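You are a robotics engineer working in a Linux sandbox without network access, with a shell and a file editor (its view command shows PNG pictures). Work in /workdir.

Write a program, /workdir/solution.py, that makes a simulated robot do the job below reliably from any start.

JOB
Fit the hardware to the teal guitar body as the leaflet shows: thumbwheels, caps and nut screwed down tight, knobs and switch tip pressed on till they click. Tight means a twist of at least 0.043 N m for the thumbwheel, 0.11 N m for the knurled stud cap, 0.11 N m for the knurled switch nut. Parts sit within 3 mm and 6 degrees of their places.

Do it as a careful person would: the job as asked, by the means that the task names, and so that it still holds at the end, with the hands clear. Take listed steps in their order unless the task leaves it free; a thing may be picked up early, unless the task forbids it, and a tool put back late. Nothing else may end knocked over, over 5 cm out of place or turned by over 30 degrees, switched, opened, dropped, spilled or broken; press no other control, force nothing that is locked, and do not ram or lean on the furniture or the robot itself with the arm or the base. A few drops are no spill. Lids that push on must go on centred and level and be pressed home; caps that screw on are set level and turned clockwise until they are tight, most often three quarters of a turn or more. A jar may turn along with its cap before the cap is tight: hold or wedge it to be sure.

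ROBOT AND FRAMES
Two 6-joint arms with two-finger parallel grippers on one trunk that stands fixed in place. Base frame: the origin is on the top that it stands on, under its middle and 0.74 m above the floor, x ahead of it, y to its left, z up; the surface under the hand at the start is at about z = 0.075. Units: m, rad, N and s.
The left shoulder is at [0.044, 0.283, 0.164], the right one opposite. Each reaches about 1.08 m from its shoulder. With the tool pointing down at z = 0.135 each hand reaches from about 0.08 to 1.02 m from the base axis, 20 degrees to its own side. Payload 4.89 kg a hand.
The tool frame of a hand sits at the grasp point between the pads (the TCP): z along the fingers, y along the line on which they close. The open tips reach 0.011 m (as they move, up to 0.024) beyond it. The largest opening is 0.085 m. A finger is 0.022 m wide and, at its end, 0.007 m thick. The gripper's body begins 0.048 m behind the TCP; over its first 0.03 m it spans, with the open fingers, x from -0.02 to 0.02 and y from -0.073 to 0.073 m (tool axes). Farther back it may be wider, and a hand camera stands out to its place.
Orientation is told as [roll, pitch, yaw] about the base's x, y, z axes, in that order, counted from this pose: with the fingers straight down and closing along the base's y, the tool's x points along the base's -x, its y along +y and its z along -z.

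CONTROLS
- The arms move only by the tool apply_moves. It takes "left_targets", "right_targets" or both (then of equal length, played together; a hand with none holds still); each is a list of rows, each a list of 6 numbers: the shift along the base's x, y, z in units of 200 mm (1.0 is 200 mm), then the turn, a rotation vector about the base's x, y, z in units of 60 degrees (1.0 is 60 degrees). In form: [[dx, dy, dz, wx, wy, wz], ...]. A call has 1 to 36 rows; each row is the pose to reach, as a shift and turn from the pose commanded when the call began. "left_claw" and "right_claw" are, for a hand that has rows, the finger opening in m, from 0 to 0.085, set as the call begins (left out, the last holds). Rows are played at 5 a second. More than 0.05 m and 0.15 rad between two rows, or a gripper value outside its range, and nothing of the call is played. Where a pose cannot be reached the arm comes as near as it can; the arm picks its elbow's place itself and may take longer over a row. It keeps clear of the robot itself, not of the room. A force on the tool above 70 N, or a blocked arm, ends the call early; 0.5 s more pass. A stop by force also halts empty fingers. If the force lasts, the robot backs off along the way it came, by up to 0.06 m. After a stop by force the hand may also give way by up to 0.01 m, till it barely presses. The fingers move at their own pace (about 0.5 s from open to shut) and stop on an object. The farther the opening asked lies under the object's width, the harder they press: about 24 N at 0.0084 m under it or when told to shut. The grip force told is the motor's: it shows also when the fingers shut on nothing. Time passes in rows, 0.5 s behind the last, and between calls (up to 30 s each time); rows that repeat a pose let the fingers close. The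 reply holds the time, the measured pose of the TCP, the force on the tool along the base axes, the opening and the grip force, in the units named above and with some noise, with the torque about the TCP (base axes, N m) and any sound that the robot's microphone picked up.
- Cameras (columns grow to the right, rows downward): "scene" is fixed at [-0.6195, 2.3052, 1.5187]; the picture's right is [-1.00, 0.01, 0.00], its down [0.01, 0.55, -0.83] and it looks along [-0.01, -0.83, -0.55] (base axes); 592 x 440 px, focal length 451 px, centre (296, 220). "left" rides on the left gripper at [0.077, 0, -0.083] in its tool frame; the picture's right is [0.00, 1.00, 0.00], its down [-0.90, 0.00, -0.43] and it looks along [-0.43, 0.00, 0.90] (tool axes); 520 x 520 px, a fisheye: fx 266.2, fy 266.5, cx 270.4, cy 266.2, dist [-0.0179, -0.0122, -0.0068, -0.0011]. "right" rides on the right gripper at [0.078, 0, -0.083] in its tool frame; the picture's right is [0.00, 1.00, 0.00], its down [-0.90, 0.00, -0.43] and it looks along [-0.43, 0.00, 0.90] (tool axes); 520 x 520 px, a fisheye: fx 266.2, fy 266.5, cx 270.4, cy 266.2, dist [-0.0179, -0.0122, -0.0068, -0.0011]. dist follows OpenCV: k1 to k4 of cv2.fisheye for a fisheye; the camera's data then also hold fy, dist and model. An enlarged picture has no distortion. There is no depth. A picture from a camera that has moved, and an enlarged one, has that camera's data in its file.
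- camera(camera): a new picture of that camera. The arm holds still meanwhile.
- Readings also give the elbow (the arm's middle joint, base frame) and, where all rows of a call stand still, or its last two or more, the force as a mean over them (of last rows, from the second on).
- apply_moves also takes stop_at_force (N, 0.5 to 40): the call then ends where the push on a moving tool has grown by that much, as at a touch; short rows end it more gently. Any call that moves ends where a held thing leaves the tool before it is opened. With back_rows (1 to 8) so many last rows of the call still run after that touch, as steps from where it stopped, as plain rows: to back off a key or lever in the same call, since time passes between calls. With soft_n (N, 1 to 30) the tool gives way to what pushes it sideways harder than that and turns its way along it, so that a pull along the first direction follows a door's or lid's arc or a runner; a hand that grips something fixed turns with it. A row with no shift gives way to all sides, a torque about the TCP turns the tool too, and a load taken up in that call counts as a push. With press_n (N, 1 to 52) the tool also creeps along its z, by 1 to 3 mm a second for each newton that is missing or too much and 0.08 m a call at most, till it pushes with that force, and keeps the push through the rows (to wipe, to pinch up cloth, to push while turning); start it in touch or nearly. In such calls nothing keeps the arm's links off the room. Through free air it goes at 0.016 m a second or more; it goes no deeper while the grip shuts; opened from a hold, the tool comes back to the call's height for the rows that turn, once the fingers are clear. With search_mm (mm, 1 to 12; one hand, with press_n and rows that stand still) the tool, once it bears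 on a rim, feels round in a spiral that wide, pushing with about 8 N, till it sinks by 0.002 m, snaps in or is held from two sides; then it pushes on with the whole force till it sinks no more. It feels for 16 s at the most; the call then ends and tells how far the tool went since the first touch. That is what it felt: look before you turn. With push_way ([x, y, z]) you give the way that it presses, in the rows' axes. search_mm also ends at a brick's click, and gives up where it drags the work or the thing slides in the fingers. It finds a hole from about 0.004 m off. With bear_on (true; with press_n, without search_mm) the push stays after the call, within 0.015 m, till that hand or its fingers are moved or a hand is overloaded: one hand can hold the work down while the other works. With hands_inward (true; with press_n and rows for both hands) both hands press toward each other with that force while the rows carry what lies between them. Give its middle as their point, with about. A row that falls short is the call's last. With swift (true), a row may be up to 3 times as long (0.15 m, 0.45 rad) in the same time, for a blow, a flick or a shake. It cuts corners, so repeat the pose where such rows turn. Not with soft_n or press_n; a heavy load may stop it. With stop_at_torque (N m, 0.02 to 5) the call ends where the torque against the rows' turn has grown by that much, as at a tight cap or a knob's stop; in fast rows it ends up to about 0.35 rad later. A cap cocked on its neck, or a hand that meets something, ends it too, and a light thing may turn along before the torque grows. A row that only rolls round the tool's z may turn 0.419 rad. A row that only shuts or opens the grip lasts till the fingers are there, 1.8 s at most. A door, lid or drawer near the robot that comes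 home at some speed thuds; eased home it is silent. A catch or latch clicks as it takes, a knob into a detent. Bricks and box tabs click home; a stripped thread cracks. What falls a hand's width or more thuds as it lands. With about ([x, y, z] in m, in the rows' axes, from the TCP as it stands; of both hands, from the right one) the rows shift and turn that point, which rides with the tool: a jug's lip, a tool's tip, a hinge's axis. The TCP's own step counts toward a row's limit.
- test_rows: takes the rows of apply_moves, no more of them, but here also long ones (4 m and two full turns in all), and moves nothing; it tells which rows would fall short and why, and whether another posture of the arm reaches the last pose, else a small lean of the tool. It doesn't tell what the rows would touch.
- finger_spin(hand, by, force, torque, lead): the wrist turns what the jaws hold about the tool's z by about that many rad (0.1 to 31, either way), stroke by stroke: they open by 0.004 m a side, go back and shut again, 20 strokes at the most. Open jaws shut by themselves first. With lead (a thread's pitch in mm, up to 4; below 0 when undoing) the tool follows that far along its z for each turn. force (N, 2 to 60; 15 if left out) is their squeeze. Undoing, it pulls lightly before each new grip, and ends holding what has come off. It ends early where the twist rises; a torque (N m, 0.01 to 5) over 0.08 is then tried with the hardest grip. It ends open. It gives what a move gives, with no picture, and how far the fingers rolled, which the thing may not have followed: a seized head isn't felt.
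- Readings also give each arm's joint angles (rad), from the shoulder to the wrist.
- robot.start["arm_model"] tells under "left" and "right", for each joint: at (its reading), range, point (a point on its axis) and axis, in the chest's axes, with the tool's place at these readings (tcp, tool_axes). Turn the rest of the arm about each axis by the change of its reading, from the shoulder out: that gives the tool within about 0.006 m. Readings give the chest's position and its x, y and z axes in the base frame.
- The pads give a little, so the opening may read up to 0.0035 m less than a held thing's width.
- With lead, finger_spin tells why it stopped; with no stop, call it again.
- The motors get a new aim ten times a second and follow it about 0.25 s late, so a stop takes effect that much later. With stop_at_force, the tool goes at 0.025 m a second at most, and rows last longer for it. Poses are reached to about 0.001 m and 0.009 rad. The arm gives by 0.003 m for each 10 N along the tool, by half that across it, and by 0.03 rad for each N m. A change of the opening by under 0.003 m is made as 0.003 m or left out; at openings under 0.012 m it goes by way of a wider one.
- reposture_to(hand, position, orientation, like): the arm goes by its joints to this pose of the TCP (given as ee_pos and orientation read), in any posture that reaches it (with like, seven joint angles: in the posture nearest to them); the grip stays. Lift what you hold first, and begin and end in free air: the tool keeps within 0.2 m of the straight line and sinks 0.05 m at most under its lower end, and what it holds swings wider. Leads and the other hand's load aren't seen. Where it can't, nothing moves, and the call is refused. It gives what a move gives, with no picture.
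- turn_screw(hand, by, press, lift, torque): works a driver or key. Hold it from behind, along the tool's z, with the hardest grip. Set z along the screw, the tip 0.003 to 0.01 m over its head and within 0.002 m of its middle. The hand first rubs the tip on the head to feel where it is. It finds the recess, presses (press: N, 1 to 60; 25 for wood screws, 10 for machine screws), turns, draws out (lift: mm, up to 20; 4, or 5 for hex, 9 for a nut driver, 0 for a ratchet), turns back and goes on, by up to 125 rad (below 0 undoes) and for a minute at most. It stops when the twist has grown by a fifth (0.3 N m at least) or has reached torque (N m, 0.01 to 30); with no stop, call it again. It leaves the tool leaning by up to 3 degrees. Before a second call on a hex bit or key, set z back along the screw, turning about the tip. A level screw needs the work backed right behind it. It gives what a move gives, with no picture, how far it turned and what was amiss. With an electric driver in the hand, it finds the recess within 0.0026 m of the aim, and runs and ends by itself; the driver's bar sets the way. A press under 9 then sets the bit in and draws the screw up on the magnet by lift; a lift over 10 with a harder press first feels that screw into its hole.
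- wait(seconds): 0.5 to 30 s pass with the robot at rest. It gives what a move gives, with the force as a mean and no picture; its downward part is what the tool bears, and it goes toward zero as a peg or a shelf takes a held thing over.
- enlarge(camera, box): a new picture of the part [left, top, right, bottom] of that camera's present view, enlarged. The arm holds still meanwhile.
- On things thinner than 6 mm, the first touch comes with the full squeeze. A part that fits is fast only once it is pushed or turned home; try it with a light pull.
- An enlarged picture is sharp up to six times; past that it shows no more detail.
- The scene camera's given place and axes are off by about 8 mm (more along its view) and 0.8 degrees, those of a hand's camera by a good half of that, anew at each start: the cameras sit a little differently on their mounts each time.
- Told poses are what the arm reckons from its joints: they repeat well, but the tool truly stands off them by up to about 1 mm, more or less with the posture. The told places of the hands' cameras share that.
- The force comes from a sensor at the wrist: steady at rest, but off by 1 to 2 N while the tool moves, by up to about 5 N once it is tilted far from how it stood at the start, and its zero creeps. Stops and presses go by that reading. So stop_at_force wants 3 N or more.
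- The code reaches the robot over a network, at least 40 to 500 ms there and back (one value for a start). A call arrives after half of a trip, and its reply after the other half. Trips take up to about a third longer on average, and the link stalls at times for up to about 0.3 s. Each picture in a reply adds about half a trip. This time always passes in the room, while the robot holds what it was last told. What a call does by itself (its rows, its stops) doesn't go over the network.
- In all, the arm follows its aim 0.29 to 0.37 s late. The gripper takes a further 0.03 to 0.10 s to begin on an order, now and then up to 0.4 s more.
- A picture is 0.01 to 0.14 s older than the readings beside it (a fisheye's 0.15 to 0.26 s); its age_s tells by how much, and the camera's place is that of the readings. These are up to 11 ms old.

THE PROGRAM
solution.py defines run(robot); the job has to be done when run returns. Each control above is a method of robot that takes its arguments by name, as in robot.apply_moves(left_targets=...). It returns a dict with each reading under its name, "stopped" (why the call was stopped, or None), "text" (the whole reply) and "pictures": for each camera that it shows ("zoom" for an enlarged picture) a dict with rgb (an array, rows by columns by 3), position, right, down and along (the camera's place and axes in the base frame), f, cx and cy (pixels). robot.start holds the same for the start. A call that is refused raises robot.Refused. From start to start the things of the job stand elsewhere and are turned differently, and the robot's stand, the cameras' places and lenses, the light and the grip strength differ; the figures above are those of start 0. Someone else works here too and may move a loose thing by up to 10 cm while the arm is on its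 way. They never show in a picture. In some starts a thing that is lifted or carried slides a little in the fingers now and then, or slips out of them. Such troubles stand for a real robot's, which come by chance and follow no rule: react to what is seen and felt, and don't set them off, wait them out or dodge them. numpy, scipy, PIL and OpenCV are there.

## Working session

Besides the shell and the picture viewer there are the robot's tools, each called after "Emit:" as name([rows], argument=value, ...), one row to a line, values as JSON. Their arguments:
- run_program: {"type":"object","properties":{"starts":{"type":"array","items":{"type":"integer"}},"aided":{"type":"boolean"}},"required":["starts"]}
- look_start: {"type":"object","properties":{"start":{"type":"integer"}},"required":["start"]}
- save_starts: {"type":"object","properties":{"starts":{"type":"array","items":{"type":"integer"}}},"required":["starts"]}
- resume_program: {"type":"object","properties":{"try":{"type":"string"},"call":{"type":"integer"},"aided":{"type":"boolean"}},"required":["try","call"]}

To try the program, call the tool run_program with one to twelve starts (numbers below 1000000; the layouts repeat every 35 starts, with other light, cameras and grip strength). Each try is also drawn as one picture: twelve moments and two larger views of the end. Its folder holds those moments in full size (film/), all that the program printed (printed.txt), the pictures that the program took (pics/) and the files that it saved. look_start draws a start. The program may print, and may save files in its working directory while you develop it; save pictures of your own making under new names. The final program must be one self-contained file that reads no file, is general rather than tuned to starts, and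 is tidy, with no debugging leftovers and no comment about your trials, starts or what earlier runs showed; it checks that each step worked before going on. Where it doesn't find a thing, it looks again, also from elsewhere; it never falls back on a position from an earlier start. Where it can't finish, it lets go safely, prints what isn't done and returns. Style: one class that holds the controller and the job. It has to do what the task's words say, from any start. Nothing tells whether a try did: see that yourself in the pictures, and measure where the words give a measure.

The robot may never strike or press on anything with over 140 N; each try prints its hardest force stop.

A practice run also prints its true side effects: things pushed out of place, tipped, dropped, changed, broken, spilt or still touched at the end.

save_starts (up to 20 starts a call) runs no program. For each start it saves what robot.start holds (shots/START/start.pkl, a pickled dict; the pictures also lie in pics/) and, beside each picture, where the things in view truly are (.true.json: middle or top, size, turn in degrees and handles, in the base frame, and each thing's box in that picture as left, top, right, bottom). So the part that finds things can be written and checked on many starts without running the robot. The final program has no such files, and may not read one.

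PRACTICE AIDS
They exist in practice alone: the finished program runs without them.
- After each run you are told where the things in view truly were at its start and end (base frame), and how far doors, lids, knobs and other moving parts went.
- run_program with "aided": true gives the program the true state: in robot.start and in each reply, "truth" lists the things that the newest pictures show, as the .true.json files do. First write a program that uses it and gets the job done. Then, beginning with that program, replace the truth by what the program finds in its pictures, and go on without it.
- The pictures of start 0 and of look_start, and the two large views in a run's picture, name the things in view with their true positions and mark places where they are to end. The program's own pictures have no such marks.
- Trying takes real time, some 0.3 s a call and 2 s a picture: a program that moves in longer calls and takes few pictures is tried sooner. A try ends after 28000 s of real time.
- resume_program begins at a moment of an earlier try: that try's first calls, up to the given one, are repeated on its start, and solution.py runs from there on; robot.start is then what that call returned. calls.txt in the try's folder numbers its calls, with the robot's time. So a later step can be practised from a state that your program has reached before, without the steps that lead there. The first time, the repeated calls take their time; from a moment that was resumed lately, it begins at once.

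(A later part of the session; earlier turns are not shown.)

```bash
cd /workdir && cat src/50_control.py
```

```text
# ------------------------------------------------------------------------------------- robot

STATIONS = {"left": (0.64, 0.39, 0.14), "right": (-0.36, -0.11)}
TILTS = (0.0, 0.15, 0.3, 0.45, 0.6, 0.75, 0.9, 1.05, 1.2, -0.15, -0.3, -0.45, -0.6)
TUMBLES_INTO = {"flipped": "lying", "lying": "upright"}
MAST = cylinder(45, 900)
RELEASE = 0.007
TRIES = 12


class Trouble(Exception):
    """A step did not go as it should."""


class GuitarFitter:
    """The robot's controller and the job."""

    def __init__(self, robot):
        self.robot = robot
        self.state = robot.start
        self.lens = {hand: robot.start["pictures"][hand] for hand in HANDS}
        self.base = {hand: complex(*robot.start["arm_model"][hand]["point"][0][:2]) for hand in HANDS}
        self.aim = {hand: self.tool(hand) for hand in HANDS}
        self.mount = {hand: self.told_mount(hand) for hand in HANDS}
        self.body = self.shelf = self.kit = self.board = self.load = self.working = None
        self.loose, self.mistaken = [], []
        self.steps = leaflet()
        self.setbacks, self.able, self.clicked = 0, HANDS, False
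        self.chance = np.random.default_rng(0)

    # ------------------------------------------------------------------------------ readings

    def tool(self, hand):
        axes = Rotation.from_euler("xyz", self.state[hand + "_orientation"]).as_matrix() @ DOWN
        return frame(self.state[hand + "_ee_pos"], axes)

    def height(self, hand):
        return self.state[hand + "_ee_pos"][2]

    def gap(self, hand):
        return self.state[hand + "_finger_gap"]

    def stance(self, hand):
        """The commanded stance, its yaw counted on through half turns as the wrist counts it."""
        aim, joints = self.aim[hand], self.state[hand + "_joint angles"]
        yaw, rough = np.arctan2(-aim[0, 1], aim[1, 1]), SIDE[hand] * (joints[6] - joints[0])
        return np.r_[aim[:3, 3], rough + wrap(yaw - rough), np.arctan2(aim[:3, 2] @ forward(yaw), -aim[2, 2])]

    def told_mount(self, hand):
        lens = self.lens[hand]
        axes = Rotation.from_matrix(np.column_stack([lens["right"], lens["down"], lens["along"]]))
        return inverse(self.tool(hand)) @ frame(lens["position"], axes.as_matrix())

    # -------------------------------------------------------------------------------- motion

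    def rows(self, hand, stances):
        """Stances as the rows of a call: shifts and turns from the commanded pose."""
        origin, rows, last = self.aim[hand], [], np.zeros(3)
        for stance in stances:
            short = Rotation.from_matrix(tool_axes(*stance[3:]) @ origin[:3, :3].T).as_rotvec()
            long = short * (1 - 2 * np.pi / (np.linalg.norm(short) + 1e-9))
            last = short if np.linalg.norm(short - last) < np.linalg.norm(long - last) else long
            rows.append(np.r_[(stance[:3] - origin[:3, 3]) / 0.2, last / (np.pi / 3)].tolist())
        return rows

    def play(self, hand, stances, claw=None, **options):
        """One call of rows. Keeps track of the commanded pose, of clicks and of the load."""
        if claw is not None:
            options[hand + "_claw"] = float(np.clip(claw, 0, FULL_OPEN))
        self.state = self.robot.apply_moves(**{hand + "_targets": self.rows(hand, stances)}, **options)
        self.clicked |= any(line.startswith("heard") and ("snap" in line or "click" in line)
                            for line in self.state["text"].split("\n"))
        aim, tool = pose_of(stances[-1]), self.tool(hand)
        if "stop_at_force" in options and self.state["stopped"]:
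            aim[2, 3] = tool[2, 3]
        astray = np.linalg.norm(tool[:3, 3] - aim[:3, 3]) > 4 * MM or np.abs(tool - aim)[:3, :3].max() > 0.05
        pressing = "stop_at_force" in options and not self.state["stopped"]
        self.aim[hand] = tool if astray and not pressing or "press_n" in options else aim
        if self.load and self.load.hand == hand and self.gap(hand) < self.load.gap - 3 * MM:
            self.lose_load()

    def follow(self, hand, waypoints, claw=None, step=0.04):
        """Moves through free air along straight lines."""
        corners = [self.stance(hand), *waypoints]
        stances = [each for start, end in zip(corners, corners[1:]) if np.abs(end - start).max() > 1e-4
                   for each in between(start, end, step)] + corners[-1:] * 2
        for first in range(0, len(stances), 22):
            chunk = stances[first:first + 22]
            self.play(hand, chunk + chunk[-1:], claw if first == 0 else None)
            if self.state["stopped"] or np.linalg.norm(self.tool(hand)[:3, 3] - chunk[-1][:3]) > 6 * MM:
                raise Trouble(f"the {hand} arm did not get where it was sent")

    def grip(self, hand, claw):
        self.follow(hand, [], claw)

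    def feel(self, hand, goal, force, step=MM):
        """Moves straight up or down to a stance, or until the push has grown by force."""
        start = self.stance(hand)
        stances = between(start, goal, max(step, abs(goal[2] - start[2]) / 32))
        self.play(hand, stances + stances[-1:] * 2, stop_at_force=force)

    def rise(self, hand, by):
        self.follow(hand, [self.stance(hand) + RAISE * by], step=0.012)

    def spin(self, hand, turns, pitch, twist, squeeze):
        """Turns what is between the fingers along its thread. Tells whether the twist was reached, and the roll."""
        self.state = self.robot.finger_spin(hand=hand, by=float(2 * np.pi * turns), force=squeeze, torque=float(twist),
                                            lead=float(np.sign(turns) * pitch / MM))
        self.aim[hand] = self.tool(hand)
        rolled = re.search(r"fingers rolled: *(-?[\d.]+)", self.state["text"])
        return "rose to the torque asked for" in self.state["text"], float(rolled[1]) if rolled else 0.0

    # ------------------------------------------------------------------------------ planning

    def obstacles(self, but=None):
        """Everything known to stand on the bench, as prisms, but for one thing or step."""
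        solids = [MAST] + [cylinder(65, 230) + (base.real, base.imag, 0) for base in self.base.values()]
        if self.body is None:
            return [prism(solid) for solid in solids]
        solids.append(box((self.shelf, 2), (-2, 2), (SHELF_TOP,)))
        solids += [box((self.shelf + 0.01 + depth, 2), (-2, 2), (SHELF_TOP + 1.4 * (depth + 0.025),))
                   for depth in np.arange(0, 0.2, 0.025)]
        if self.kit is not None:
            solids.append(box((self.kit[0] + 0.015, 2), (-2, self.kit[1] - 0.018), (KIT_TOP,)))
        if self.board is not None:
            solids.append(carry(self.board, BOARD))
            solids += [cylinder(6, PEG_TOP / MM) + peg for peg in carry(self.board, PEGS)
                       if but not in self.loose or abs(spot(but.pose) - complex(*peg[:2])) > 0.01]
        solids += [carry(self.body @ at(*place), cylinder(4, 22)) for place in POSTS + STUDS + SHAFTS + [SWITCH]]
        solids += [carry(self.site(step, step.final), step.shape.hull) for step in self.steps
                   if step.on and step is not but]
        solids += [carry(thing.pose, thing.shape.hull) for thing in self.loose if thing is not but]
        return [prism(solid) for solid in solids] + [(self.outline(5 * MM), BODY_TOP)]

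    def site(self, step, foot=0.0):
        return self.body @ step.site @ frame(UP * foot)

    def outline(self, margin=0.0):
        corners = BODY_OUTLINE @ [MM, 1j * MM]
        along = np.roll(corners, -1) - np.roll(corners, 1)
        return spot(self.body) + np.exp(1j * heading(self.body)) * (corners + 1j * margin * along / abs(along))

    def easy_yaw(self, hand, where):
        """The heading of the arm's plane with its wrist over a spot: the yaw that leaves the wrist unturned."""
        way = where - self.base[hand]
        return np.angle(way) + SIDE[hand] * np.arcsin(0.133 / max(abs(way), 0.14))

    def balls(self, hand, stance, gap, loaded):
        """The hand and wrist in a stance, with the load if asked, as points with radii."""
        pose = pose_of(stance)
        points = gripper_points(round(gap, 3))
        if loaded and self.load and self.load.hand == hand:
            hull = carry(self.load.held, self.load.shape.hull)
            points = np.vstack([points, hull, *((hull + np.roll(hull, k, axis=0)) / 2 for k in (1, 2))])
        joints = carry(pose, [(0, 0, -0.12), (0, 0, -0.18), (0, 0, -WRIST)])
        across = np.cross(forward(self.easy_yaw(hand, complex(*joints[-1, :2]))), UP)
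        inward = np.cross(across, pose[:3, 2])
        knee = joints[-1] + 0.1 * inward / np.linalg.norm(inward)
        joints = np.vstack([joints, knee, knee + SIDE[hand] * 0.127 * across])
        return np.block([[carry(pose, points) + 2 * MM * UP, np.zeros((len(points), 1))],
                         [joints, np.array([[0.04], [0.042], [0.05], [0.05], [0.055]])]])

    def room(self, hand, stances, gap, prisms, loaded=False):
        """For each stance, the room between the hand and the obstacles, and between the wrist and the bench."""
        balls = np.array([self.balls(hand, stance, gap, loaded) for stance in stances])
        return np.minimum(clearance(prisms, balls), (balls[:, -5:, 2] - balls[:, -5:, 3]).min(axis=1))

    def effort(self, hand, where):
        """How hard it is to have the wrist over a spot: near the arm's base, far off, or across past the mast."""
        reach, across = abs(where - self.base[hand]), -SIDE[hand] * self.easy_yaw(hand, where)
        return 25 * max(0.255 - reach, 0) + 8 * max(reach - 0.8, 0) + 8 * max(across - 0.92, 0) * (reach > 0.5)

    def strain(self, hand, stance):
        """How awkward a stance is for the arm."""
        twist = abs(stance[3] - self.easy_yaw(hand, wrist(stance)))
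        return 0.1 * twist + 10 * max(twist - 2.85, 0) + self.effort(hand, wrist(stance))

    def legs_in_reach(self, hand, stances):
        """How many legs of a way through these stances the arm can go without falling short."""
        corners = np.array([self.stance(hand), *stances])
        lengths = np.abs(np.diff(corners, axis=0) * (1, 1, 1, 0.25, 0.25)).max(axis=1)
        counts = 1 + (lengths / max(0.03, lengths.sum() / (36 - len(stances)))).astype(int)
        rows = [row for start, end, count in zip(corners, corners[1:], counts)
                for row in np.linspace(start, end, count + 1)[1:]]
        try:
            answer = self.robot.test_rows(**{hand + "_targets": self.rows(hand, rows)})["text"]
        except self.robot.Refused:
            return 0
        if "every row is in reach" in answer:
            return len(stances)
        short = re.search(r"row (\d+)", answer)
        return int(np.searchsorted(np.cumsum(counts), int(short[1]))) if short else 0

    def swing(self, hand, start, goal):
        """Upright stances that take the hand in a wide arc round its arm's base, from start's side to goal's."""
        ways = [wrist(end) - self.base[hand] for end in (start, goal)]
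        ends = [(np.angle(way), max(abs(way), 0.33), end[3]) for way, end in zip(ways, (start, goal))]
        stops = np.linspace(*ends, int(abs(ends[1][0] - ends[0][0]) / 0.5) + 2)
        spots = self.base[hand] + stops[:, 1] * np.exp(1j * stops[:, 0])
        return [np.array([where.real, where.imag, 0, yaw, 0]) for where, yaw in zip(spots, stops[:, 2])]

    def ways(self, hand, goal, prisms):
        """Clear ways to a stance: up, across and down; in an arc round the base; and that with upright ends."""
        start = self.stance(hand)
        if np.abs(goal - start)[:2].max() < 6 * MM and np.abs(goal - start)[3:].max() < 0.1:
            yield [np.r_[goal[:2], max(goal[2], start[2]), goal[3:]], goal]
            return
        arc_stops = self.swing(hand, start, goal)
        for stops in ([start, goal], arc_stops, [start, *arc_stops, goal]):
            for level in (0.1, 0.115, 0.15, 0.2, 0.26):
                legs = [np.r_[stop[:2], max(stop[2], level), stop[3:]] for stop in stops]
                legs = [start, *legs, goal] if stops is arc_stops else legs
                path = legs[:1] + [each for a, b in zip(legs, legs[1:]) for each in between(a, b, 0.015)]
                room = self.room(hand, path, self.gap(hand), prisms, loaded=True)
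                if room.min() >= max(min(0.012, room[0], room[-1]), 4 * MM):
                    yield legs + [goal]
                    break

    def ranked(self, hand, options, prisms):
        """The best of the options whose stances are all clear, best first.

        After setbacks the order is varied, so that things are seen and taken in another way.
        """
        whims = 0.08 * min(self.setbacks, 4) * self.chance.random(len(options))
        strains = np.array([max(self.strain(hand, stance) for stance in option.stances) for option in options])
        costs, clear = strains + whims + [option.cost for option in options], {}
        for k in costs.argsort():
            if strains[k] < 1.2 and len(clear) < 200:
                room = self.room(hand, options[k].stances, options[k].gap, prisms).min()
                if room > 2.5 * MM:
                    clear[options[k]] = costs[k] - 35 * min(room, 0.01)
        return sorted(clear, key=clear.get)[:100]

    def go(self, hand, options, but=None):
        """Goes to the first stance of the best option whose stances are all clear and in reach.

        An option has stances, the gap of the fingers in them, and a cost. Returns it, or None.
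        """
        if self.working not in (hand, None):
            self.park(self.working)
        empty = not (self.load and self.load.hand == hand)
        if empty and options and self.gap(hand) > options[0].gap + 0.01:
            self.grip(hand, options[0].gap)
        for option in self.ranked(hand, options, self.obstacles(but)):
            for way in self.ways(hand, option.stances[0], self.obstacles()):
                beyond = self.legs_in_reach(hand, way + option.stances[1:]) - len(way)
                if beyond == len(option.stances) - 1:
                    self.working = hand
                    self.follow(hand, way[:-1])
                    self.follow(hand, way[-1:], option.gap if empty else None)
                    return option
                if beyond >= 0:
                    break
        return None

    def go_to(self, hand, stance):
        return self.go(hand, [Record(stances=[np.array(stance, float)], gap=FULL_OPEN, cost=0)])

    def parking(self, hand):
        middle = 0 if self.body is None else self.body[1, 3]
        out = max(0.42, SIDE[hand] * middle + 0.45)
        return np.array([0.42 - 0.4 * (out - 0.42), SIDE[hand] * out, 0.29, 0, 0])

    def park(self, hand):
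        if not self.go_to(hand, self.parking(hand)):
            raise Trouble(f"there is no way to move the {hand} arm aside")
        self.working = None

    def yaws(self, hand, where, first=None, period=None):
        """The yaws within the wrist's range that differ from first by whole periods."""
        easy = self.easy_yaw(hand, where)
        first, period = easy if first is None else first, period or np.pi / 10
        return easy + wrap(first - easy + np.arange(0, 2 * np.pi - 1e-6, period))

    # ------------------------------------------------------------------------------ pictures

    def enlarge(self, hand, window):
        picture = self.robot.enlarge(camera=hand, box=[int(round(edge)) for edge in window])["pictures"]["zoom"]
        image, tool = cv2.GaussianBlur(picture["rgb"].astype(np.float32), (0, 0), 0.8), self.tool(hand)
        view = Record(image=image, f=picture["f"], centre=np.array([picture["cx"], picture["cy"]]),
                      pose=tool @ self.mount[hand], tool=tool, clear=np.ones(image.shape[:2], bool))
        for block in gripper_blocks(self.gap(hand)):
            cover(view, carry(tool, block))
        return view

    def look(self, hand, points, margin):
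        """An enlarged picture that shows these points and margin metres around them."""
        lens = self.lens[hand]
        local = carry(inverse(self.tool(hand) @ self.mount[hand]), np.atleast_2d(points))
        off_axis = np.linalg.norm(local[:, :2], axis=1, keepdims=True) + 1e-9
        angle = np.arctan2(off_axis, local[:, 2:])
        angle = angle * np.polyval([*lens["dist"][::-1], 1], angle ** 2)
        pixels = local[:, :2] / off_axis * angle * lens["f"] + [lens["cx"], lens["cy"]]
        border = margin * lens["f"] / np.linalg.norm(local, axis=1, keepdims=True)
        low, high = (pixels - border).min(axis=0), (pixels + border).max(axis=0)
        half = np.clip((high - low).max() / 2, 42, 170)
        middle = np.clip((low + high) / 2, half + 30, 490 - half)
        return self.enlarge(hand, [*(middle - half), *(middle + half)])

    def calibrate(self, hand):
        """Finds the camera's true mount from the edges of the open fingers. Returns how well they fit."""
        fingers = [finger_edges(side) for side in (-1, 1)]
        both = joined(*(lambda eye, edges=edges: edges for edges in fingers))
        wide = self.enlarge(hand, (130, 270, 410, 430))
        wide.clear[:] = True
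        poses = [shifted_onto_edges(wide, both, frame(wide.pose[:3, 2] * depth * MM) @ wide.tool, 0.01)
                 for depth in range(-18, 19, 2)]
        pose, _ = best_fit([wide], both, poses, (3, 3, 3, 0.015, 0.015, 0.015), (1.8, 1.3, 0.9, 0.7, 0.45))
        self.mount[hand] = inverse(pose) @ wide.pose
        close = [self.look(hand, carry(wide.tool, edges[:, :3]), 4 * MM) for edges in fingers]
        for view in close:
            view.clear[:] = True
        pose, quality = refine(close, both, wide.tool, (2, 2, 2, 0.015, 0.015, 0.015), (0.6, 0.4, 0.3, 0.25, 0.25))
        self.mount[hand] = inverse(pose) @ close[0].pose
        return quality
```

```bash
cd /workdir && cat src/60_find.py
```

```text
    # ------------------------------------------------------------------------ finding things

    def get_ready(self):
        """Draws both hands back from the shelf, and calibrates their cameras."""
        for hand in reversed(HANDS):
            back = self.stance(hand)
            back[0] = min(back[0], 0.42)
            self.follow(hand, [back, self.parking(hand)], FULL_OPEN)
        for hand in HANDS:
            told, tried = self.mount[hand], []
            for y in STATIONS[hand] * 2:
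                self.go_to(hand, [0.46 - 0.04 * len(tried), y, 0.29, 0, 0])
                self.mount[hand] = told
                tried.append((self.calibrate(hand), self.mount[hand]))
                if tried[-1][0] > 0.88:
                    break
            self.mount[hand] = max(tried, key=lambda entry: entry[0])[1]

    def scan(self, hand, y):
        """Two views that show a strip of the bench from the shelf to the robot."""
        extra, views = 0 if self.shelf is None else max(self.shelf - 0.63, 0), []
        stops = [(0.46 + extra, 0.0, 0.34 + extra, 0.68 + extra), (0.43, 0.445, 0.07, 0.42)]
        for x, tilt, near, far in sorted(stops, key=lambda stop: abs(stop[1] - self.stance(hand)[4])):
            if self.go_to(hand, [x, y, 0.29, 0, tilt]):
                views.append(self.look(hand, [(near, y, 0), (far, y, 0)], 5 * MM))
        return views

    def survey(self, shift=0.0):
        """Looks over the whole bench."""
        views = [view for hand in HANDS for y in STATIONS[hand] for view in self.scan(hand, y + shift)]
        first = self.body is None
        if not self.find_body(views) and first:
            return
        if first:
            self.shelf = shelf_front(views, self.outline().real.max() - 0.01)
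            self.kit = kit_corner(views, self.shelf, self.outline().imag.min() - 0.02)
        self.take_stock(views, thorough=not first)

    def find_body(self, views):
        outline = np.vstack([polygon(BODY_OUTLINE, -2, 5), copies(cavity_edges, CAVITIES)(UP)])
        found = [match for view in views
                 for match in matches(view, outline, BODY_TOP, np.radians(np.arange(0, 360, 3)), 3 * MM, 1)]
        poses = [pose for _, pose in sorted(found, key=lambda match: -match[0])[:2]]
        if not poses:
            return False
        pose, quality = best_fit(views, self.body_edges(), poses + [self.body] * (self.body is not None),
                                 (4, 4, 0.3, 0.002, 0.002, 0.03), (5, 4, 2.5, 1.8, 1.2))
        if quality > 0.55:
            self.body = flat(*pose[:2, 3], BODY_TOP, heading(pose))
        return quality > 0.55

    def body_edges(self):
        """The model of the body as it looks now: its bare fixtures, and the parts that are on it."""
        fitted = [step for step in self.steps if step.on]
        bare = [placed(model, at(*place)) for model, places in FIXTURES for place in places
                if all(abs(spot(step.site) - complex(*place) * MM) > 0.01 for step in fitted)]
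        return joined(*bare, *(placed(step.shape.edges, step.site @ frame(UP * step.final)) for step in fitted))

    def ground_under(self, where):
        if outside(self.outline(), where) == 0:
            return BODY_TOP
        on_board = self.board is not None and outside(prism(carry(self.board, BOARD))[0], where) == 0
        return BOARD_TOP if on_board else 0.0

    def may_lie_there(self, thing):
        """Whether a match stands on the ground of its place, within the bench, and is no peg or part of the body."""
        shape, where, level = thing.shape, spot(thing.pose), thing.pose[2, 3]
        pegs = np.array([9j]) if self.board is None else carry(self.board, PEGS)[:, :2] @ [1, 1j]
        if level == PEG_SEAT:
            return abs(pegs - where).min() < 6 * MM
        in_kit = self.kit is not None and where.real > self.kit[0] + 0.02 and where.imag < self.kit[1] - 0.02
        on_site = any(outside(plot(self.site(step), step.shape), where) < 3 * MM for step in self.steps
                      if step.on and step.name == shape.name or shape.length < 0.04 and (step.on or step.shape.round))
        on_bench = where.real < self.shelf and abs(where.imag - self.body[1, 3]) < 0.62 and all(
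            abs(where - base) > 0.08 for base in self.base.values())
        off_pegs = outside(plot(thing.pose, shape), pegs).min() > 4 * MM
        return level == self.ground_under(where) and on_bench and off_pegs and not in_kit and not on_site

    def take_stock(self, views, thorough):
        """Notes the peg board and the loose parts that these views show.

        A thorough search also covers parts that have fallen over, or lie on the board or the body.
        """
        boards = [match for view in views for match in
                  matches(view, rectangle(0, 0, 5, 120, 120, 4), 0, np.radians(np.arange(0, 90, 3)), 1.5 * MM, 1)]
        score, board = max(boards, key=lambda match: match[0], default=(0, None))
        self.board = board if score > 0.72 else self.board
        wanted = Counter(step.name for step in self.steps if not step.on)
        wanted.subtract([self.load.shape.name] if self.load else [])
        things = [thing for thing in self.loose if not any(
            in_picture(view, project(view, carry(thing.pose, thing.shape.hull))).all() for view in views)]
        for shape in (shape for shape in SHAPES.values() if wanted[shape.name] > 0):
            usual_rest = "lying" if shape.name == "switch tip" else "upright"
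            usual = [PEG_SEAT if shape.name in ON_PEGS else 0.0] * (shape.rest == usual_rest)
            for level in {*usual, 0.0, BOARD_TOP, BODY_TOP} if thorough else usual:
                for thing in (thing for view in views for thing in candidates(view, shape, level)):
                    thing.score -= 0.05 * (level not in usual) + 0.12 * sum(
                        name == shape.name and abs(where - spot(thing.pose)) < 0.01 for name, where in self.mistaken)
                    things += [thing] * bool(thing.score > shape.least and self.may_lie_there(thing))
        self.loose = distinct(things, wanted)

    def look_around(self, hand, where):
        """Looks over the strip of the bench where something has moved or fallen."""
        views = self.scan(hand, where.imag)
        if abs(where.imag - self.body[1, 3]) < 0.1:
            self.find_body(views)
        self.take_stock(views, thorough=True)

    def find(self, name):
        """A loose part of this name, looked for again from other places if none is known."""
        for shift in (0.0, 0.12, -0.1, None):
            things = [thing for thing in self.loose if thing.shape.name == name]
            if things:
                return max(things, key=lambda thing: (thing.pose[2, 3] >= BODY_TOP, thing.score))
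            if shift is not None:
                self.mistaken = self.mistaken if shift == 0 else []
                self.survey(shift + self.chance.uniform(-0.02, 0.02))
        raise LookupError(f"no {name} is to be seen")

    def sight(self, hand, thing):
        """Measures a loose thing from close by, and how it rests. Tells whether it is still there."""
        view = self.look(hand, carry(thing.pose, thing.shape.hull), 0.012)
        fits = [(*close_fit(view, shape, thing.pose), shape) for shape in SHAPES.values() if shape.name == thing.shape.name]
        pose, quality, shape = max(fits, key=lambda fit: fit[1])
        if quality > 0.66:
            thing.shape, thing.pose = shape, flat(*pose[:2, 3], thing.pose[2, 3], heading(pose))
        return quality > 0.66

    def locate(self, hand, step):
        """Measures a step's site from close by, past the load, and sets the body's pose by it."""
        expected = self.site(step)
        points = carry(expected, step.marks[0](UP + forward(0))[:, :3])
        view = self.look(hand, points, 0.012)
        if not step.shape.hollow:
            cover(view, carry(view.tool @ self.load.held, self.load.shape.hull))
        poses = [expected, slid_onto_edges(view, step.marks[0], expected, 8 * MM)]
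        pose, quality = best_fit([view], step.marks[0], poses, level_slack(step.shape, 1.5))
        for marks in step.marks[1:]:
            pose, _ = refine([view], marks, pose, level_slack(step.shape, 0.5), (0.8, 0.6, 0.45, 0.45))
        if quality < 0.5 or abs(spot(pose) - spot(expected)) > 9 * MM:
            self.look_around(hand, spot(self.body))
            raise Trouble(f"the site of the {step.name} is not where it was")
        self.body = flat(*pose[:2, 3], BODY_TOP, heading(pose)) @ inverse(step.site)

    def recentre(self, hand, step, foot):
        """Follows the body to where the turning of a part has dragged it."""
        expected = self.site(step, foot)
        pose, quality = close_fit(self.look(hand, carry(expected, step.shape.hull), 0.01), step.shape, expected)
        if quality > 0.6:
            self.body = flat(*(pose - expected)[:2, 3], 0) @ self.body

    def measure_load(self, lean, sink=0.1):
        """The load's pose in the hand, and how well it fits.

        lean: how far it may have turned about the closing line; sink: how far it may have sunk, in mm.
        """
        load = self.load
        expected = self.tool(load.hand) @ load.held
        view = self.look(load.hand, carry(expected, load.shape.hull), 5 * MM + sink * MM)
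        slack = level_slack(load.shape, 1.5)
        slack[2], slack[3 + np.abs(load.held[1, :2]).argmax()] = sink, lean
        poses = [frame(-UP * depth * MM) @ expected for depth in np.arange(0, 3 * sink, 1.5)]
        poses.append(slid_onto_edges(view, load.shape.edges, expected, 4 * MM))
        pose, quality = best_fit([view], load.shape.edges, poses, slack)
        return inverse(view.tool) @ pose, quality

    def holds_true(self, within):
        """Whether the load is within so much of where it was in the fingers. A wide one may have sunk straight down."""
        load = self.load
        wide = load.shape.width > 0.035
        held, quality = self.measure_load(1e-3 if load.shape.round else 0.05, 3 if wide else 0.1)
        sunk = frame((0, 0, (inverse(load.held) @ held)[2, 3]))
        moved = np.linalg.norm(carry(held, load.shape.hull) - carry(load.held @ sunk, load.shape.hull), axis=1)
        if quality < 0.55 * load.quality or moved.max() > within:
            return False
        load.held = load.held @ sunk
        return True
```

```bash
cd /workdir && cat src/70_job.py
```

```text
    # ------------------------------------------------------------------- taking and setting down

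    def grasps(self, hand, thing, cramped):
        """The ways to take a thing; for one in a cramped place, many more of them.

        One that has fallen over is taken steeply, to be tumbled, where there is room for that.
        """
        shape, where = thing.shape, spot(thing.pose)
        across = heading(thing.pose) + np.pi / 2
        period = np.pi if not shape.round else np.pi / 36 if cramped else np.pi / 10
        sides = [(yaw, shape.width, 0.0) for yaw in self.yaws(hand, where, across, period)]
        if shape.length < 0.075 and not shape.round and (cramped or shape.rest == "upright"):
            sides += [(yaw, shape.length, 0.2) for yaw in self.yaws(hand, where, across + np.pi / 2, np.pi)]
        shifts = (0, -18, 18, -34, 34) if shape.length > 0.08 else (0, -3.5, 3.5) if cramped else (0,)
        options = []
        for yaw, span, cost in sides:
            foot_first = shape.rest == "flipped" or shape.rest == "lying" and abs(wrap(yaw - across)) < 0.1
            ways = [(tilt, shift * MM, False) for tilt in TILTS for shift in shifts]
            for tilt, shift, tumbling in ways + [(TUMBLE_TILT, 0.0, True)] * bool(foot_first):
                low = grasp(thing, yaw, tilt, span, shift, tumbling)
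                price = cost + 15 * abs(shift) + (-1 if tumbling else max(0.8 * tilt, -1.3 * tilt))
                options += [Record(stances=[backed_off(low, 0.06), low + RAISE * 0.016, low], gap=span + spare, span=span,
                                   shift=shift, tumbling=tumbling, cost=price + 25 * (0.012 - spare))
                            for spare in (RELEASE, 0.012)[:2 - cramped]]
        return options

    def take(self, thing):
        """Takes a loose thing after a close look, if possible with a hand that is able to fit it."""
        where = spot(thing.pose)
        first, second = sorted(HANDS, key=lambda hand: abs(where - self.base[hand]) + (hand not in self.able)
                               + min(self.effort(hand, where), 2) * (abs(where - self.base[hand]) > 0.3))
        for hand, cramped in ((first, False), (first, True), (second, False), (second, True)):
            for _ in range(4):
                option = self.go(hand, self.grasps(hand, thing, cramped), but=thing)
                if not option:
                    break
                shape, before = thing.shape, thing.pose
                if not self.sight(hand, thing):
                    self.miss(hand, thing)
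                    raise Trouble(f"the {shape.name} is not where it was seen")
                turned = wrap(heading(thing.pose) - heading(before), 2 * np.pi if shape.rest == "lying" else np.pi)
                turned *= not shape.round
                yaw, tilt = option.stances[-1][3:]
                low = grasp(thing, yaw + turned, tilt, option.span, option.shift, option.tumbling)
                unchanged = thing.shape is shape and abs(spot(thing.pose) - spot(before)) < 3 * MM and abs(turned) < 0.15
                if unchanged and self.legs_in_reach(hand, [low + RAISE * 0.016, low]) == 2:
                    return self.close_on(hand, thing, low, option)
        raise Trouble(f"there is no way to take the {thing.shape.name}")

    def miss(self, hand, thing):
        """Notes that a thing is not where it was thought to be, and looks around."""
        self.mistaken.append((thing.shape.name, spot(thing.pose)))
        self.loose.remove(thing)
        self.look_around(hand, spot(thing.pose))

    def close_on(self, hand, thing, low, option):
        shape, (yaw, tilt) = thing.shape, low[3:]
        self.follow(hand, [low + RAISE * 0.016])
        self.feel(hand, low, 5, 2 * MM)
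        reached = self.height(hand) < low[2] + 2 * MM
        if reached:
            self.grip(hand, 0)
        if not reached or not -3.5 * MM < self.gap(hand) - option.span < 1.5 * MM:
            self.grip(hand, option.gap)
            self.follow(hand, [low + RAISE * 0.016, backed_off(low, 0.06)], step=0.012)
            self.miss(hand, thing)
            raise Trouble(f"the fingers did not get round the {shape.name}")
        self.loose.remove(thing)
        pose = flat(*thing.pose[:3, 3], yaw - np.pi / 2) if shape.round else thing.pose
        self.load = Record(hand=hand, shape=shape, held=inverse(self.tool(hand)) @ pose, span=option.span,
                           gap=self.gap(hand), tilt=self.state[hand + "_orientation"][1], tumbling=option.tumbling,
                           origin=thing.pose, yaw=yaw, handy=shape.rest == "upright" and abs(tilt) < 0.35 and option.shift == 0)
        self.load.held, self.load.quality = self.measure_load(1e-3)
        self.feel(hand, low + RAISE * 0.016, 14, 4 * MM)
        if self.state["stopped"]:
            self.let_go()
            raise Trouble(f"the {shape.name} does not come free")
        self.follow(hand, [backed_off(low, 0.06)])

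    def lose_load(self):
        """Notes that the load has left the fingers, and looks for it."""
        load, self.load = self.load, None
        where = spot(self.tool(load.hand))
        self.rise(load.hand, 0.02)
        self.look_around(load.hand, where)
        raise Trouble(f"the {load.shape.name} slipped out of the fingers")

    def setting(self, where, level, floor, yaw, tilt):
        """The stance with the load's middle over a spot and its foot on a level, the finger tips above floor."""
        hull = carry(frame(axes=tool_axes(yaw, tilt)) @ self.load.held, self.load.shape.hull)
        tips = tip_reach(self.load.span) * np.cos(tilt) + PAD_WIDTH / 2 * abs(np.sin(tilt))
        x, y, _ = hull.mean(axis=0)
        return np.array([where.real - x, where.imag - y, max(level - hull[:, 2].min(), floor + tips + 0.5 * MM), yaw, tilt])

    def let_go(self):
        load, self.load = self.load, None
        self.grip(load.hand, load.span + RELEASE)
        stance = self.stance(load.hand)
        self.follow(load.hand, [stance + RAISE * 0.016, backed_off(stance, 0.045)], step=0.012)

    def free_spots(self):
        """Spots on the bench with room for the load, each with a cost that is low if it is near, roomy and handy."""
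        x, y = np.mgrid[0.08:self.shelf:0.025, -0.42:0.43:0.025].reshape(2, -1)
        spots = x + 1j * (y + self.body[1, 3])
        radius = np.linalg.norm(self.load.shape.hull[:, :2], axis=1).max()
        room = clearance(self.obstacles(), np.array([[(s.real, s.imag, 0, radius)] for s in spots]), 0.06)
        near = np.min([abs(spots - base) for base in (0, *self.base.values())], axis=0)
        effort = np.min([[self.effort(hand, where) for where in spots] for hand in self.able], axis=0)
        cost = abs(spots - spot(self.tool(self.load.hand))) - 5 * room + 6 * np.maximum(0.28 - near, 0) + effort
        return [(spots[k], cost[k]) for k in cost.argsort() if room[k] > 0.008][:150]

    def settings(self, where, level, cost):
        """The ways to set the load on a spot, tumbled by a quarter turn if it was taken for that."""
        load = self.load
        shape = SHAPES[load.shape.name, TUMBLES_INTO[load.shape.rest]] if load.tumbling else load.shape
        for yaw in self.yaws(load.hand, where, load.yaw, np.pi / 6):
            low = self.setting(where, level, level, yaw, load.tilt - np.pi / 2 * load.tumbling)
            thing = Record(shape=shape, pose=flat(where.real, where.imag, level, heading(pose_of(low) @ load.held)), score=1)
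            stances = [backed_off(low, 0.05), low + RAISE * 0.016, low]
            if shape.rest != "upright":
                foot_first, = self.yaws(load.hand, where, heading(thing.pose) + np.pi / 2, 2 * np.pi)
                steep = grasp(thing, foot_first, TUMBLE_TILT, shape.width, 0, True)
                stances += [low + RAISE * 0.1, backed_off(steep, 0.06), steep]
            yield Record(stances=stances, gap=load.span + RELEASE, cost=cost, thing=thing)

    def put_down(self):
        """Sets the load on a free spot of the bench, or else back where it was taken."""
        hand, origin = self.load.hand, self.load.origin
        options = [option for where, cost in self.free_spots() for option in self.settings(where, 0, cost)]
        option = self.go(hand, options) or self.go(hand, list(self.settings(spot(origin), origin[2, 3], 0)))
        if not option:
            raise Trouble(f"there is no room to put the {self.load.shape.name} down")
        self.follow(hand, option.stances[1:2])
        self.feel(hand, option.stances[2] - RAISE * 2 * MM, 3.5)
        self.loose.append(option.thing)
        self.let_go()

    def fetch(self, step):
        """Ends with an upright part for a step in a hand that is able to fit it."""
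        thing = self.find(step.name)
        for attempt in range(6):
            self.take(thing)
            if self.load.handy and self.load.hand in self.able or attempt > 2 and self.load.shape.rest == "upright":
                return
            self.put_down()
            thing = self.loose[-1]
        raise Trouble(f"the {step.name} does not stay upright")

    # ------------------------------------------------------------------------------- fitting

    def onto_site(self, step, yaw):
        """The stance that has the load resting on a step's site, turned as near to yaw as its shape allows."""
        if not step.shape.round:
            yaw += wrap(heading(self.body) - heading(frame(axes=tool_axes(yaw, self.load.tilt)) @ self.load.held), np.pi)
        return self.setting(spot(self.site(step)), BODY_TOP + step.rest, BODY_TOP + step.floor, yaw, self.load.tilt)

    def seat(self, step):
        """Sets the load on a step's site and lets go of it."""
        load, options = self.load, []
        hand, where = load.hand, spot(self.site(step))
        ahead = step.shape.width if load.span > step.shape.width else step.shape.length
        for yaw in self.yaws(hand, where, *() if step.shape.round else (self.onto_site(step, 0)[3], np.pi)):
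            low = self.onto_site(step, yaw)
            aside = low + RAISE * (0.045 - step.rest)
            aside[:3] -= forward(yaw) * (0.02 + ahead * (0.8 + 0.35 * load.tilt)) * (not step.shape.hollow)
            options.append(Record(stances=[aside, np.r_[low[:2], aside[2:]], low], gap=load.span + RELEASE, cost=0))
        option = self.go(hand, options)
        if not option or not self.holds_true(1.3 * MM):
            self.able = self.able if option else [OTHER[hand]]
            self.put_down()
            raise Trouble(f"the {step.name} has to be taken anew")
        self.locate(hand, step)
        low = self.onto_site(step, option.stances[-1][3])
        over = low + RAISE * (step.top - step.rest + 4 * MM)
        self.follow(hand, [np.r_[low[:2], option.stances[0][2], low[3:]], over])
        self.clicked = False
        self.feel(hand, low - RAISE * 2 * MM, 4)
        if step.snaps or self.height(hand) > low[2] + 1.5 * MM:
            self.play(hand, [self.stance(hand)] * 3, press_n=28 if step.snaps else 7, search_mm=3, push_way=[0, 0, -1])
        if not self.clicked and (self.height(hand) > low[2] + 1.5 * MM or not self.holds_true(2 * MM)):
            self.follow(hand, [np.r_[self.stance(hand)[:2], over[2:]]], step=4 * MM)
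            raise Trouble(f"the {step.name} does not go onto its site")
        step.on = True
        self.let_go()

    def over_site(self, hand, step, tips, gap):
        """The upright stance over a step's site with the finger tips at a height over the body's face."""
        return np.r_[self.site(step)[:2, 3], BODY_TOP + tips + tip_reach(gap), self.stance(hand)[3], 0]

    def stand_over(self, step):
        """Holds a hand upright and open over a step's part. Returns that hand."""
        shape, where = step.shape, spot(self.site(step))
        for hand in sorted(HANDS, key=lambda hand: (hand not in self.able, hand != self.working)):
            options = []
            for yaw in self.yaws(hand, where, *() if shape.round else (heading(self.body) + np.pi / 2, np.pi)):
                stances = [np.r_[self.over_site(hand, step, tips, shape.width)[:3], yaw, 0]
                           for tips in (0.045, step.rest + shape.height)]
                options.append(Record(stances=stances, gap=shape.width + RELEASE, cost=0.1 * abs(yaw - self.stance(hand)[3])))
            if self.go(hand, options, but=step):
                return hand
        raise Trouble(f"there is no way to the {step.name}")

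    def gauge(self, hand, step, force=4):
        """Pushes on the top of a step's part with the finger tips. Returns the height of its foot, as felt."""
        top = self.over_site(hand, step, step.shape.height, step.straddle)
        over = top + RAISE * (step.top + 4 * MM)
        self.follow(hand, [over], step.straddle)
        self.feel(hand, top + RAISE * (step.final - 3 * MM - 0.4 * MM * force), force, 0.8 * MM)
        foot = self.height(hand) - top[2]
        self.follow(hand, [over], step=0.012)
        return foot

    def inspect(self, hand, step):
        """Feels that a step's part is on its site, no higher than where it rests. Returns the height of its foot.

        If it is not, the body is measured anew; the second time in a row, the part has to be fetched again.
        """
        foot = self.gauge(hand, step)
        if step.final - 2.5 * MM < foot < step.rest + 2 * MM:
            step.doubted = False
            return foot
        step.on, step.doubted = not step.doubted, not step.doubted
        self.look_around(hand, spot(self.site(step)))
        if not step.on and foot > step.rest:
            self.loose = [thing for thing in self.loose if abs(spot(thing.pose) - spot(self.site(step))) > 0.01]
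            self.loose.append(Record(shape=step.shape, pose=self.site(step, foot), score=1))
        raise Trouble(f"the {step.name} does not sit on its site")

    def twist(self, hand, step, foot, turns, torque, squeeze):
        """Turns a part by so many turns, and then feels how high it is. Returns what spin tells, and that height."""
        width, wide = step.shape.width, step.shape.width + RELEASE + MM
        low = self.over_site(hand, step, step.floor + MM + max(turns, 0) * step.pitch, width)
        self.follow(hand, [np.r_[low[:2], self.stance(hand)[2], low[3:]]], wide)
        self.feel(hand, low, 5, 2 * MM)
        reached = self.height(hand) < low[2] + 2 * MM
        tight, rolled = self.spin(hand, turns, step.pitch, torque, squeeze) if reached else (False, 0.0)
        self.grip(hand, wide)
        self.rise(hand, self.over_site(hand, step, step.top + step.shape.height + 4 * MM, width)[2] - self.height(hand))
        self.recentre(hand, step, max(foot - rolled / (2 * np.pi) * step.pitch, step.final))
        return tight, rolled, self.inspect(hand, step)

    def screw_down(self, hand, step, foot):
        """Screws a part down until it is tight at the foot of its thread and turns no further when tried again.

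        Where the fingers slip before the ample twist that is asked at first, less is asked, but
        always more than the job needs. A part that jams on its way is undone a turn and started anew.
        """
        hardest, last_turns, firmness = 60 if step.twist > 0.08 else 15, 0, 0
        for _ in range(16):
            turns = np.clip((foot - step.final) / step.pitch - 0.3, 0.7, 2.9)
            last_turns += turns == 0.7
            torque = step.twist + np.interp(last_turns, (4, 7), (1, 0.4)) * (0.2 * step.twist + 0.01)
            tight, rolled, foot = self.twist(hand, step, foot, turns, torque, hardest if firmness else 15)
            firmness = firmness + 1 + (rolled < 0.3) if tight else 0
            if firmness >= 3 and foot < step.final + 1.5 * MM:
                return
            if firmness >= 3:
                firmness, foot = 0, self.twist(hand, step, foot, -1, 2 * torque, hardest)[2]
        raise Trouble(f"the {step.name} does not screw down")

    def press_home(self, hand, step, foot):
        """Presses on a part with the shut finger tips unless it has clicked, and checks that it is home."""
        for force in (26, 38):
            if not self.clicked:
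                self.gauge(hand, step, force)
                foot = self.inspect(hand, step)
        if foot > (step.final + 2 * MM if self.clicked else (step.rest + step.final) / 2):
            self.clicked = False
            raise Trouble(f"the {step.name} does not click home")

    def make_fast(self, step):
        """Checks that a part sits on its site, and screws or presses it home if it needs that."""
        hand = self.stand_over(step)
        foot = self.inspect(hand, step)
        if step.pitch:
            self.screw_down(hand, step, foot)
        elif step.snaps:
            self.press_home(hand, step, foot)

    # ----------------------------------------------------------------------------------- job

    def carry_out(self, step):
        """Fits one part, going on from wherever a setback has left it; or checks that it is still fitted."""
        efforts = {hand: self.effort(hand, spot(self.site(step))) for hand in HANDS}
        self.able = [hand for hand in HANDS if efforts[hand] < min(efforts.values()) + 0.3]
        step.done = False
        for self.setbacks in range(TRIES):
            try:
                if not step.on:
                    if self.load and (self.load.shape is not step.shape or self.setbacks % 3 == 2):
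                        self.put_down()
                    if not self.load:
                        self.fetch(step)
                    self.seat(step)
                self.make_fast(step)
                step.done = True
                return
            except (Trouble, self.robot.Refused) as trouble:
                print(f"Trying again: {trouble}.")
        raise Trouble(f"the {step.name} could not be fitted")

    def withdraw(self):
        """Puts down what is held and takes the hands clear."""
        self.setbacks = 0
        for action in (lambda: self.load and self.put_down(), lambda: self.working and self.park(self.working)):
            try:
                action()
            except (Trouble, self.robot.Refused) as trouble:
                print(f"While withdrawing: {trouble}.")

    def run(self):
        try:
            self.get_ready()
            for shift in (0.0, 0.12, -0.1):
                if len(self.loose) < len(self.steps):
                    self.survey(shift)
            if self.body is None:
                raise LookupError("the guitar body is not to be seen")
            for step in self.steps + [step for step in self.steps if step.final == step.rest]:
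                self.carry_out(step)
        except (Trouble, LookupError, self.robot.Refused) as trouble:
            print(f"Stopping: {trouble}.")
        self.withdraw()
        left = [step.name for step in self.steps if not step.done]
        print("Not done: " + ", ".join(left) + "." if left else "All parts are fitted.")


def run(robot):
    GuitarFitter(robot).run()
```

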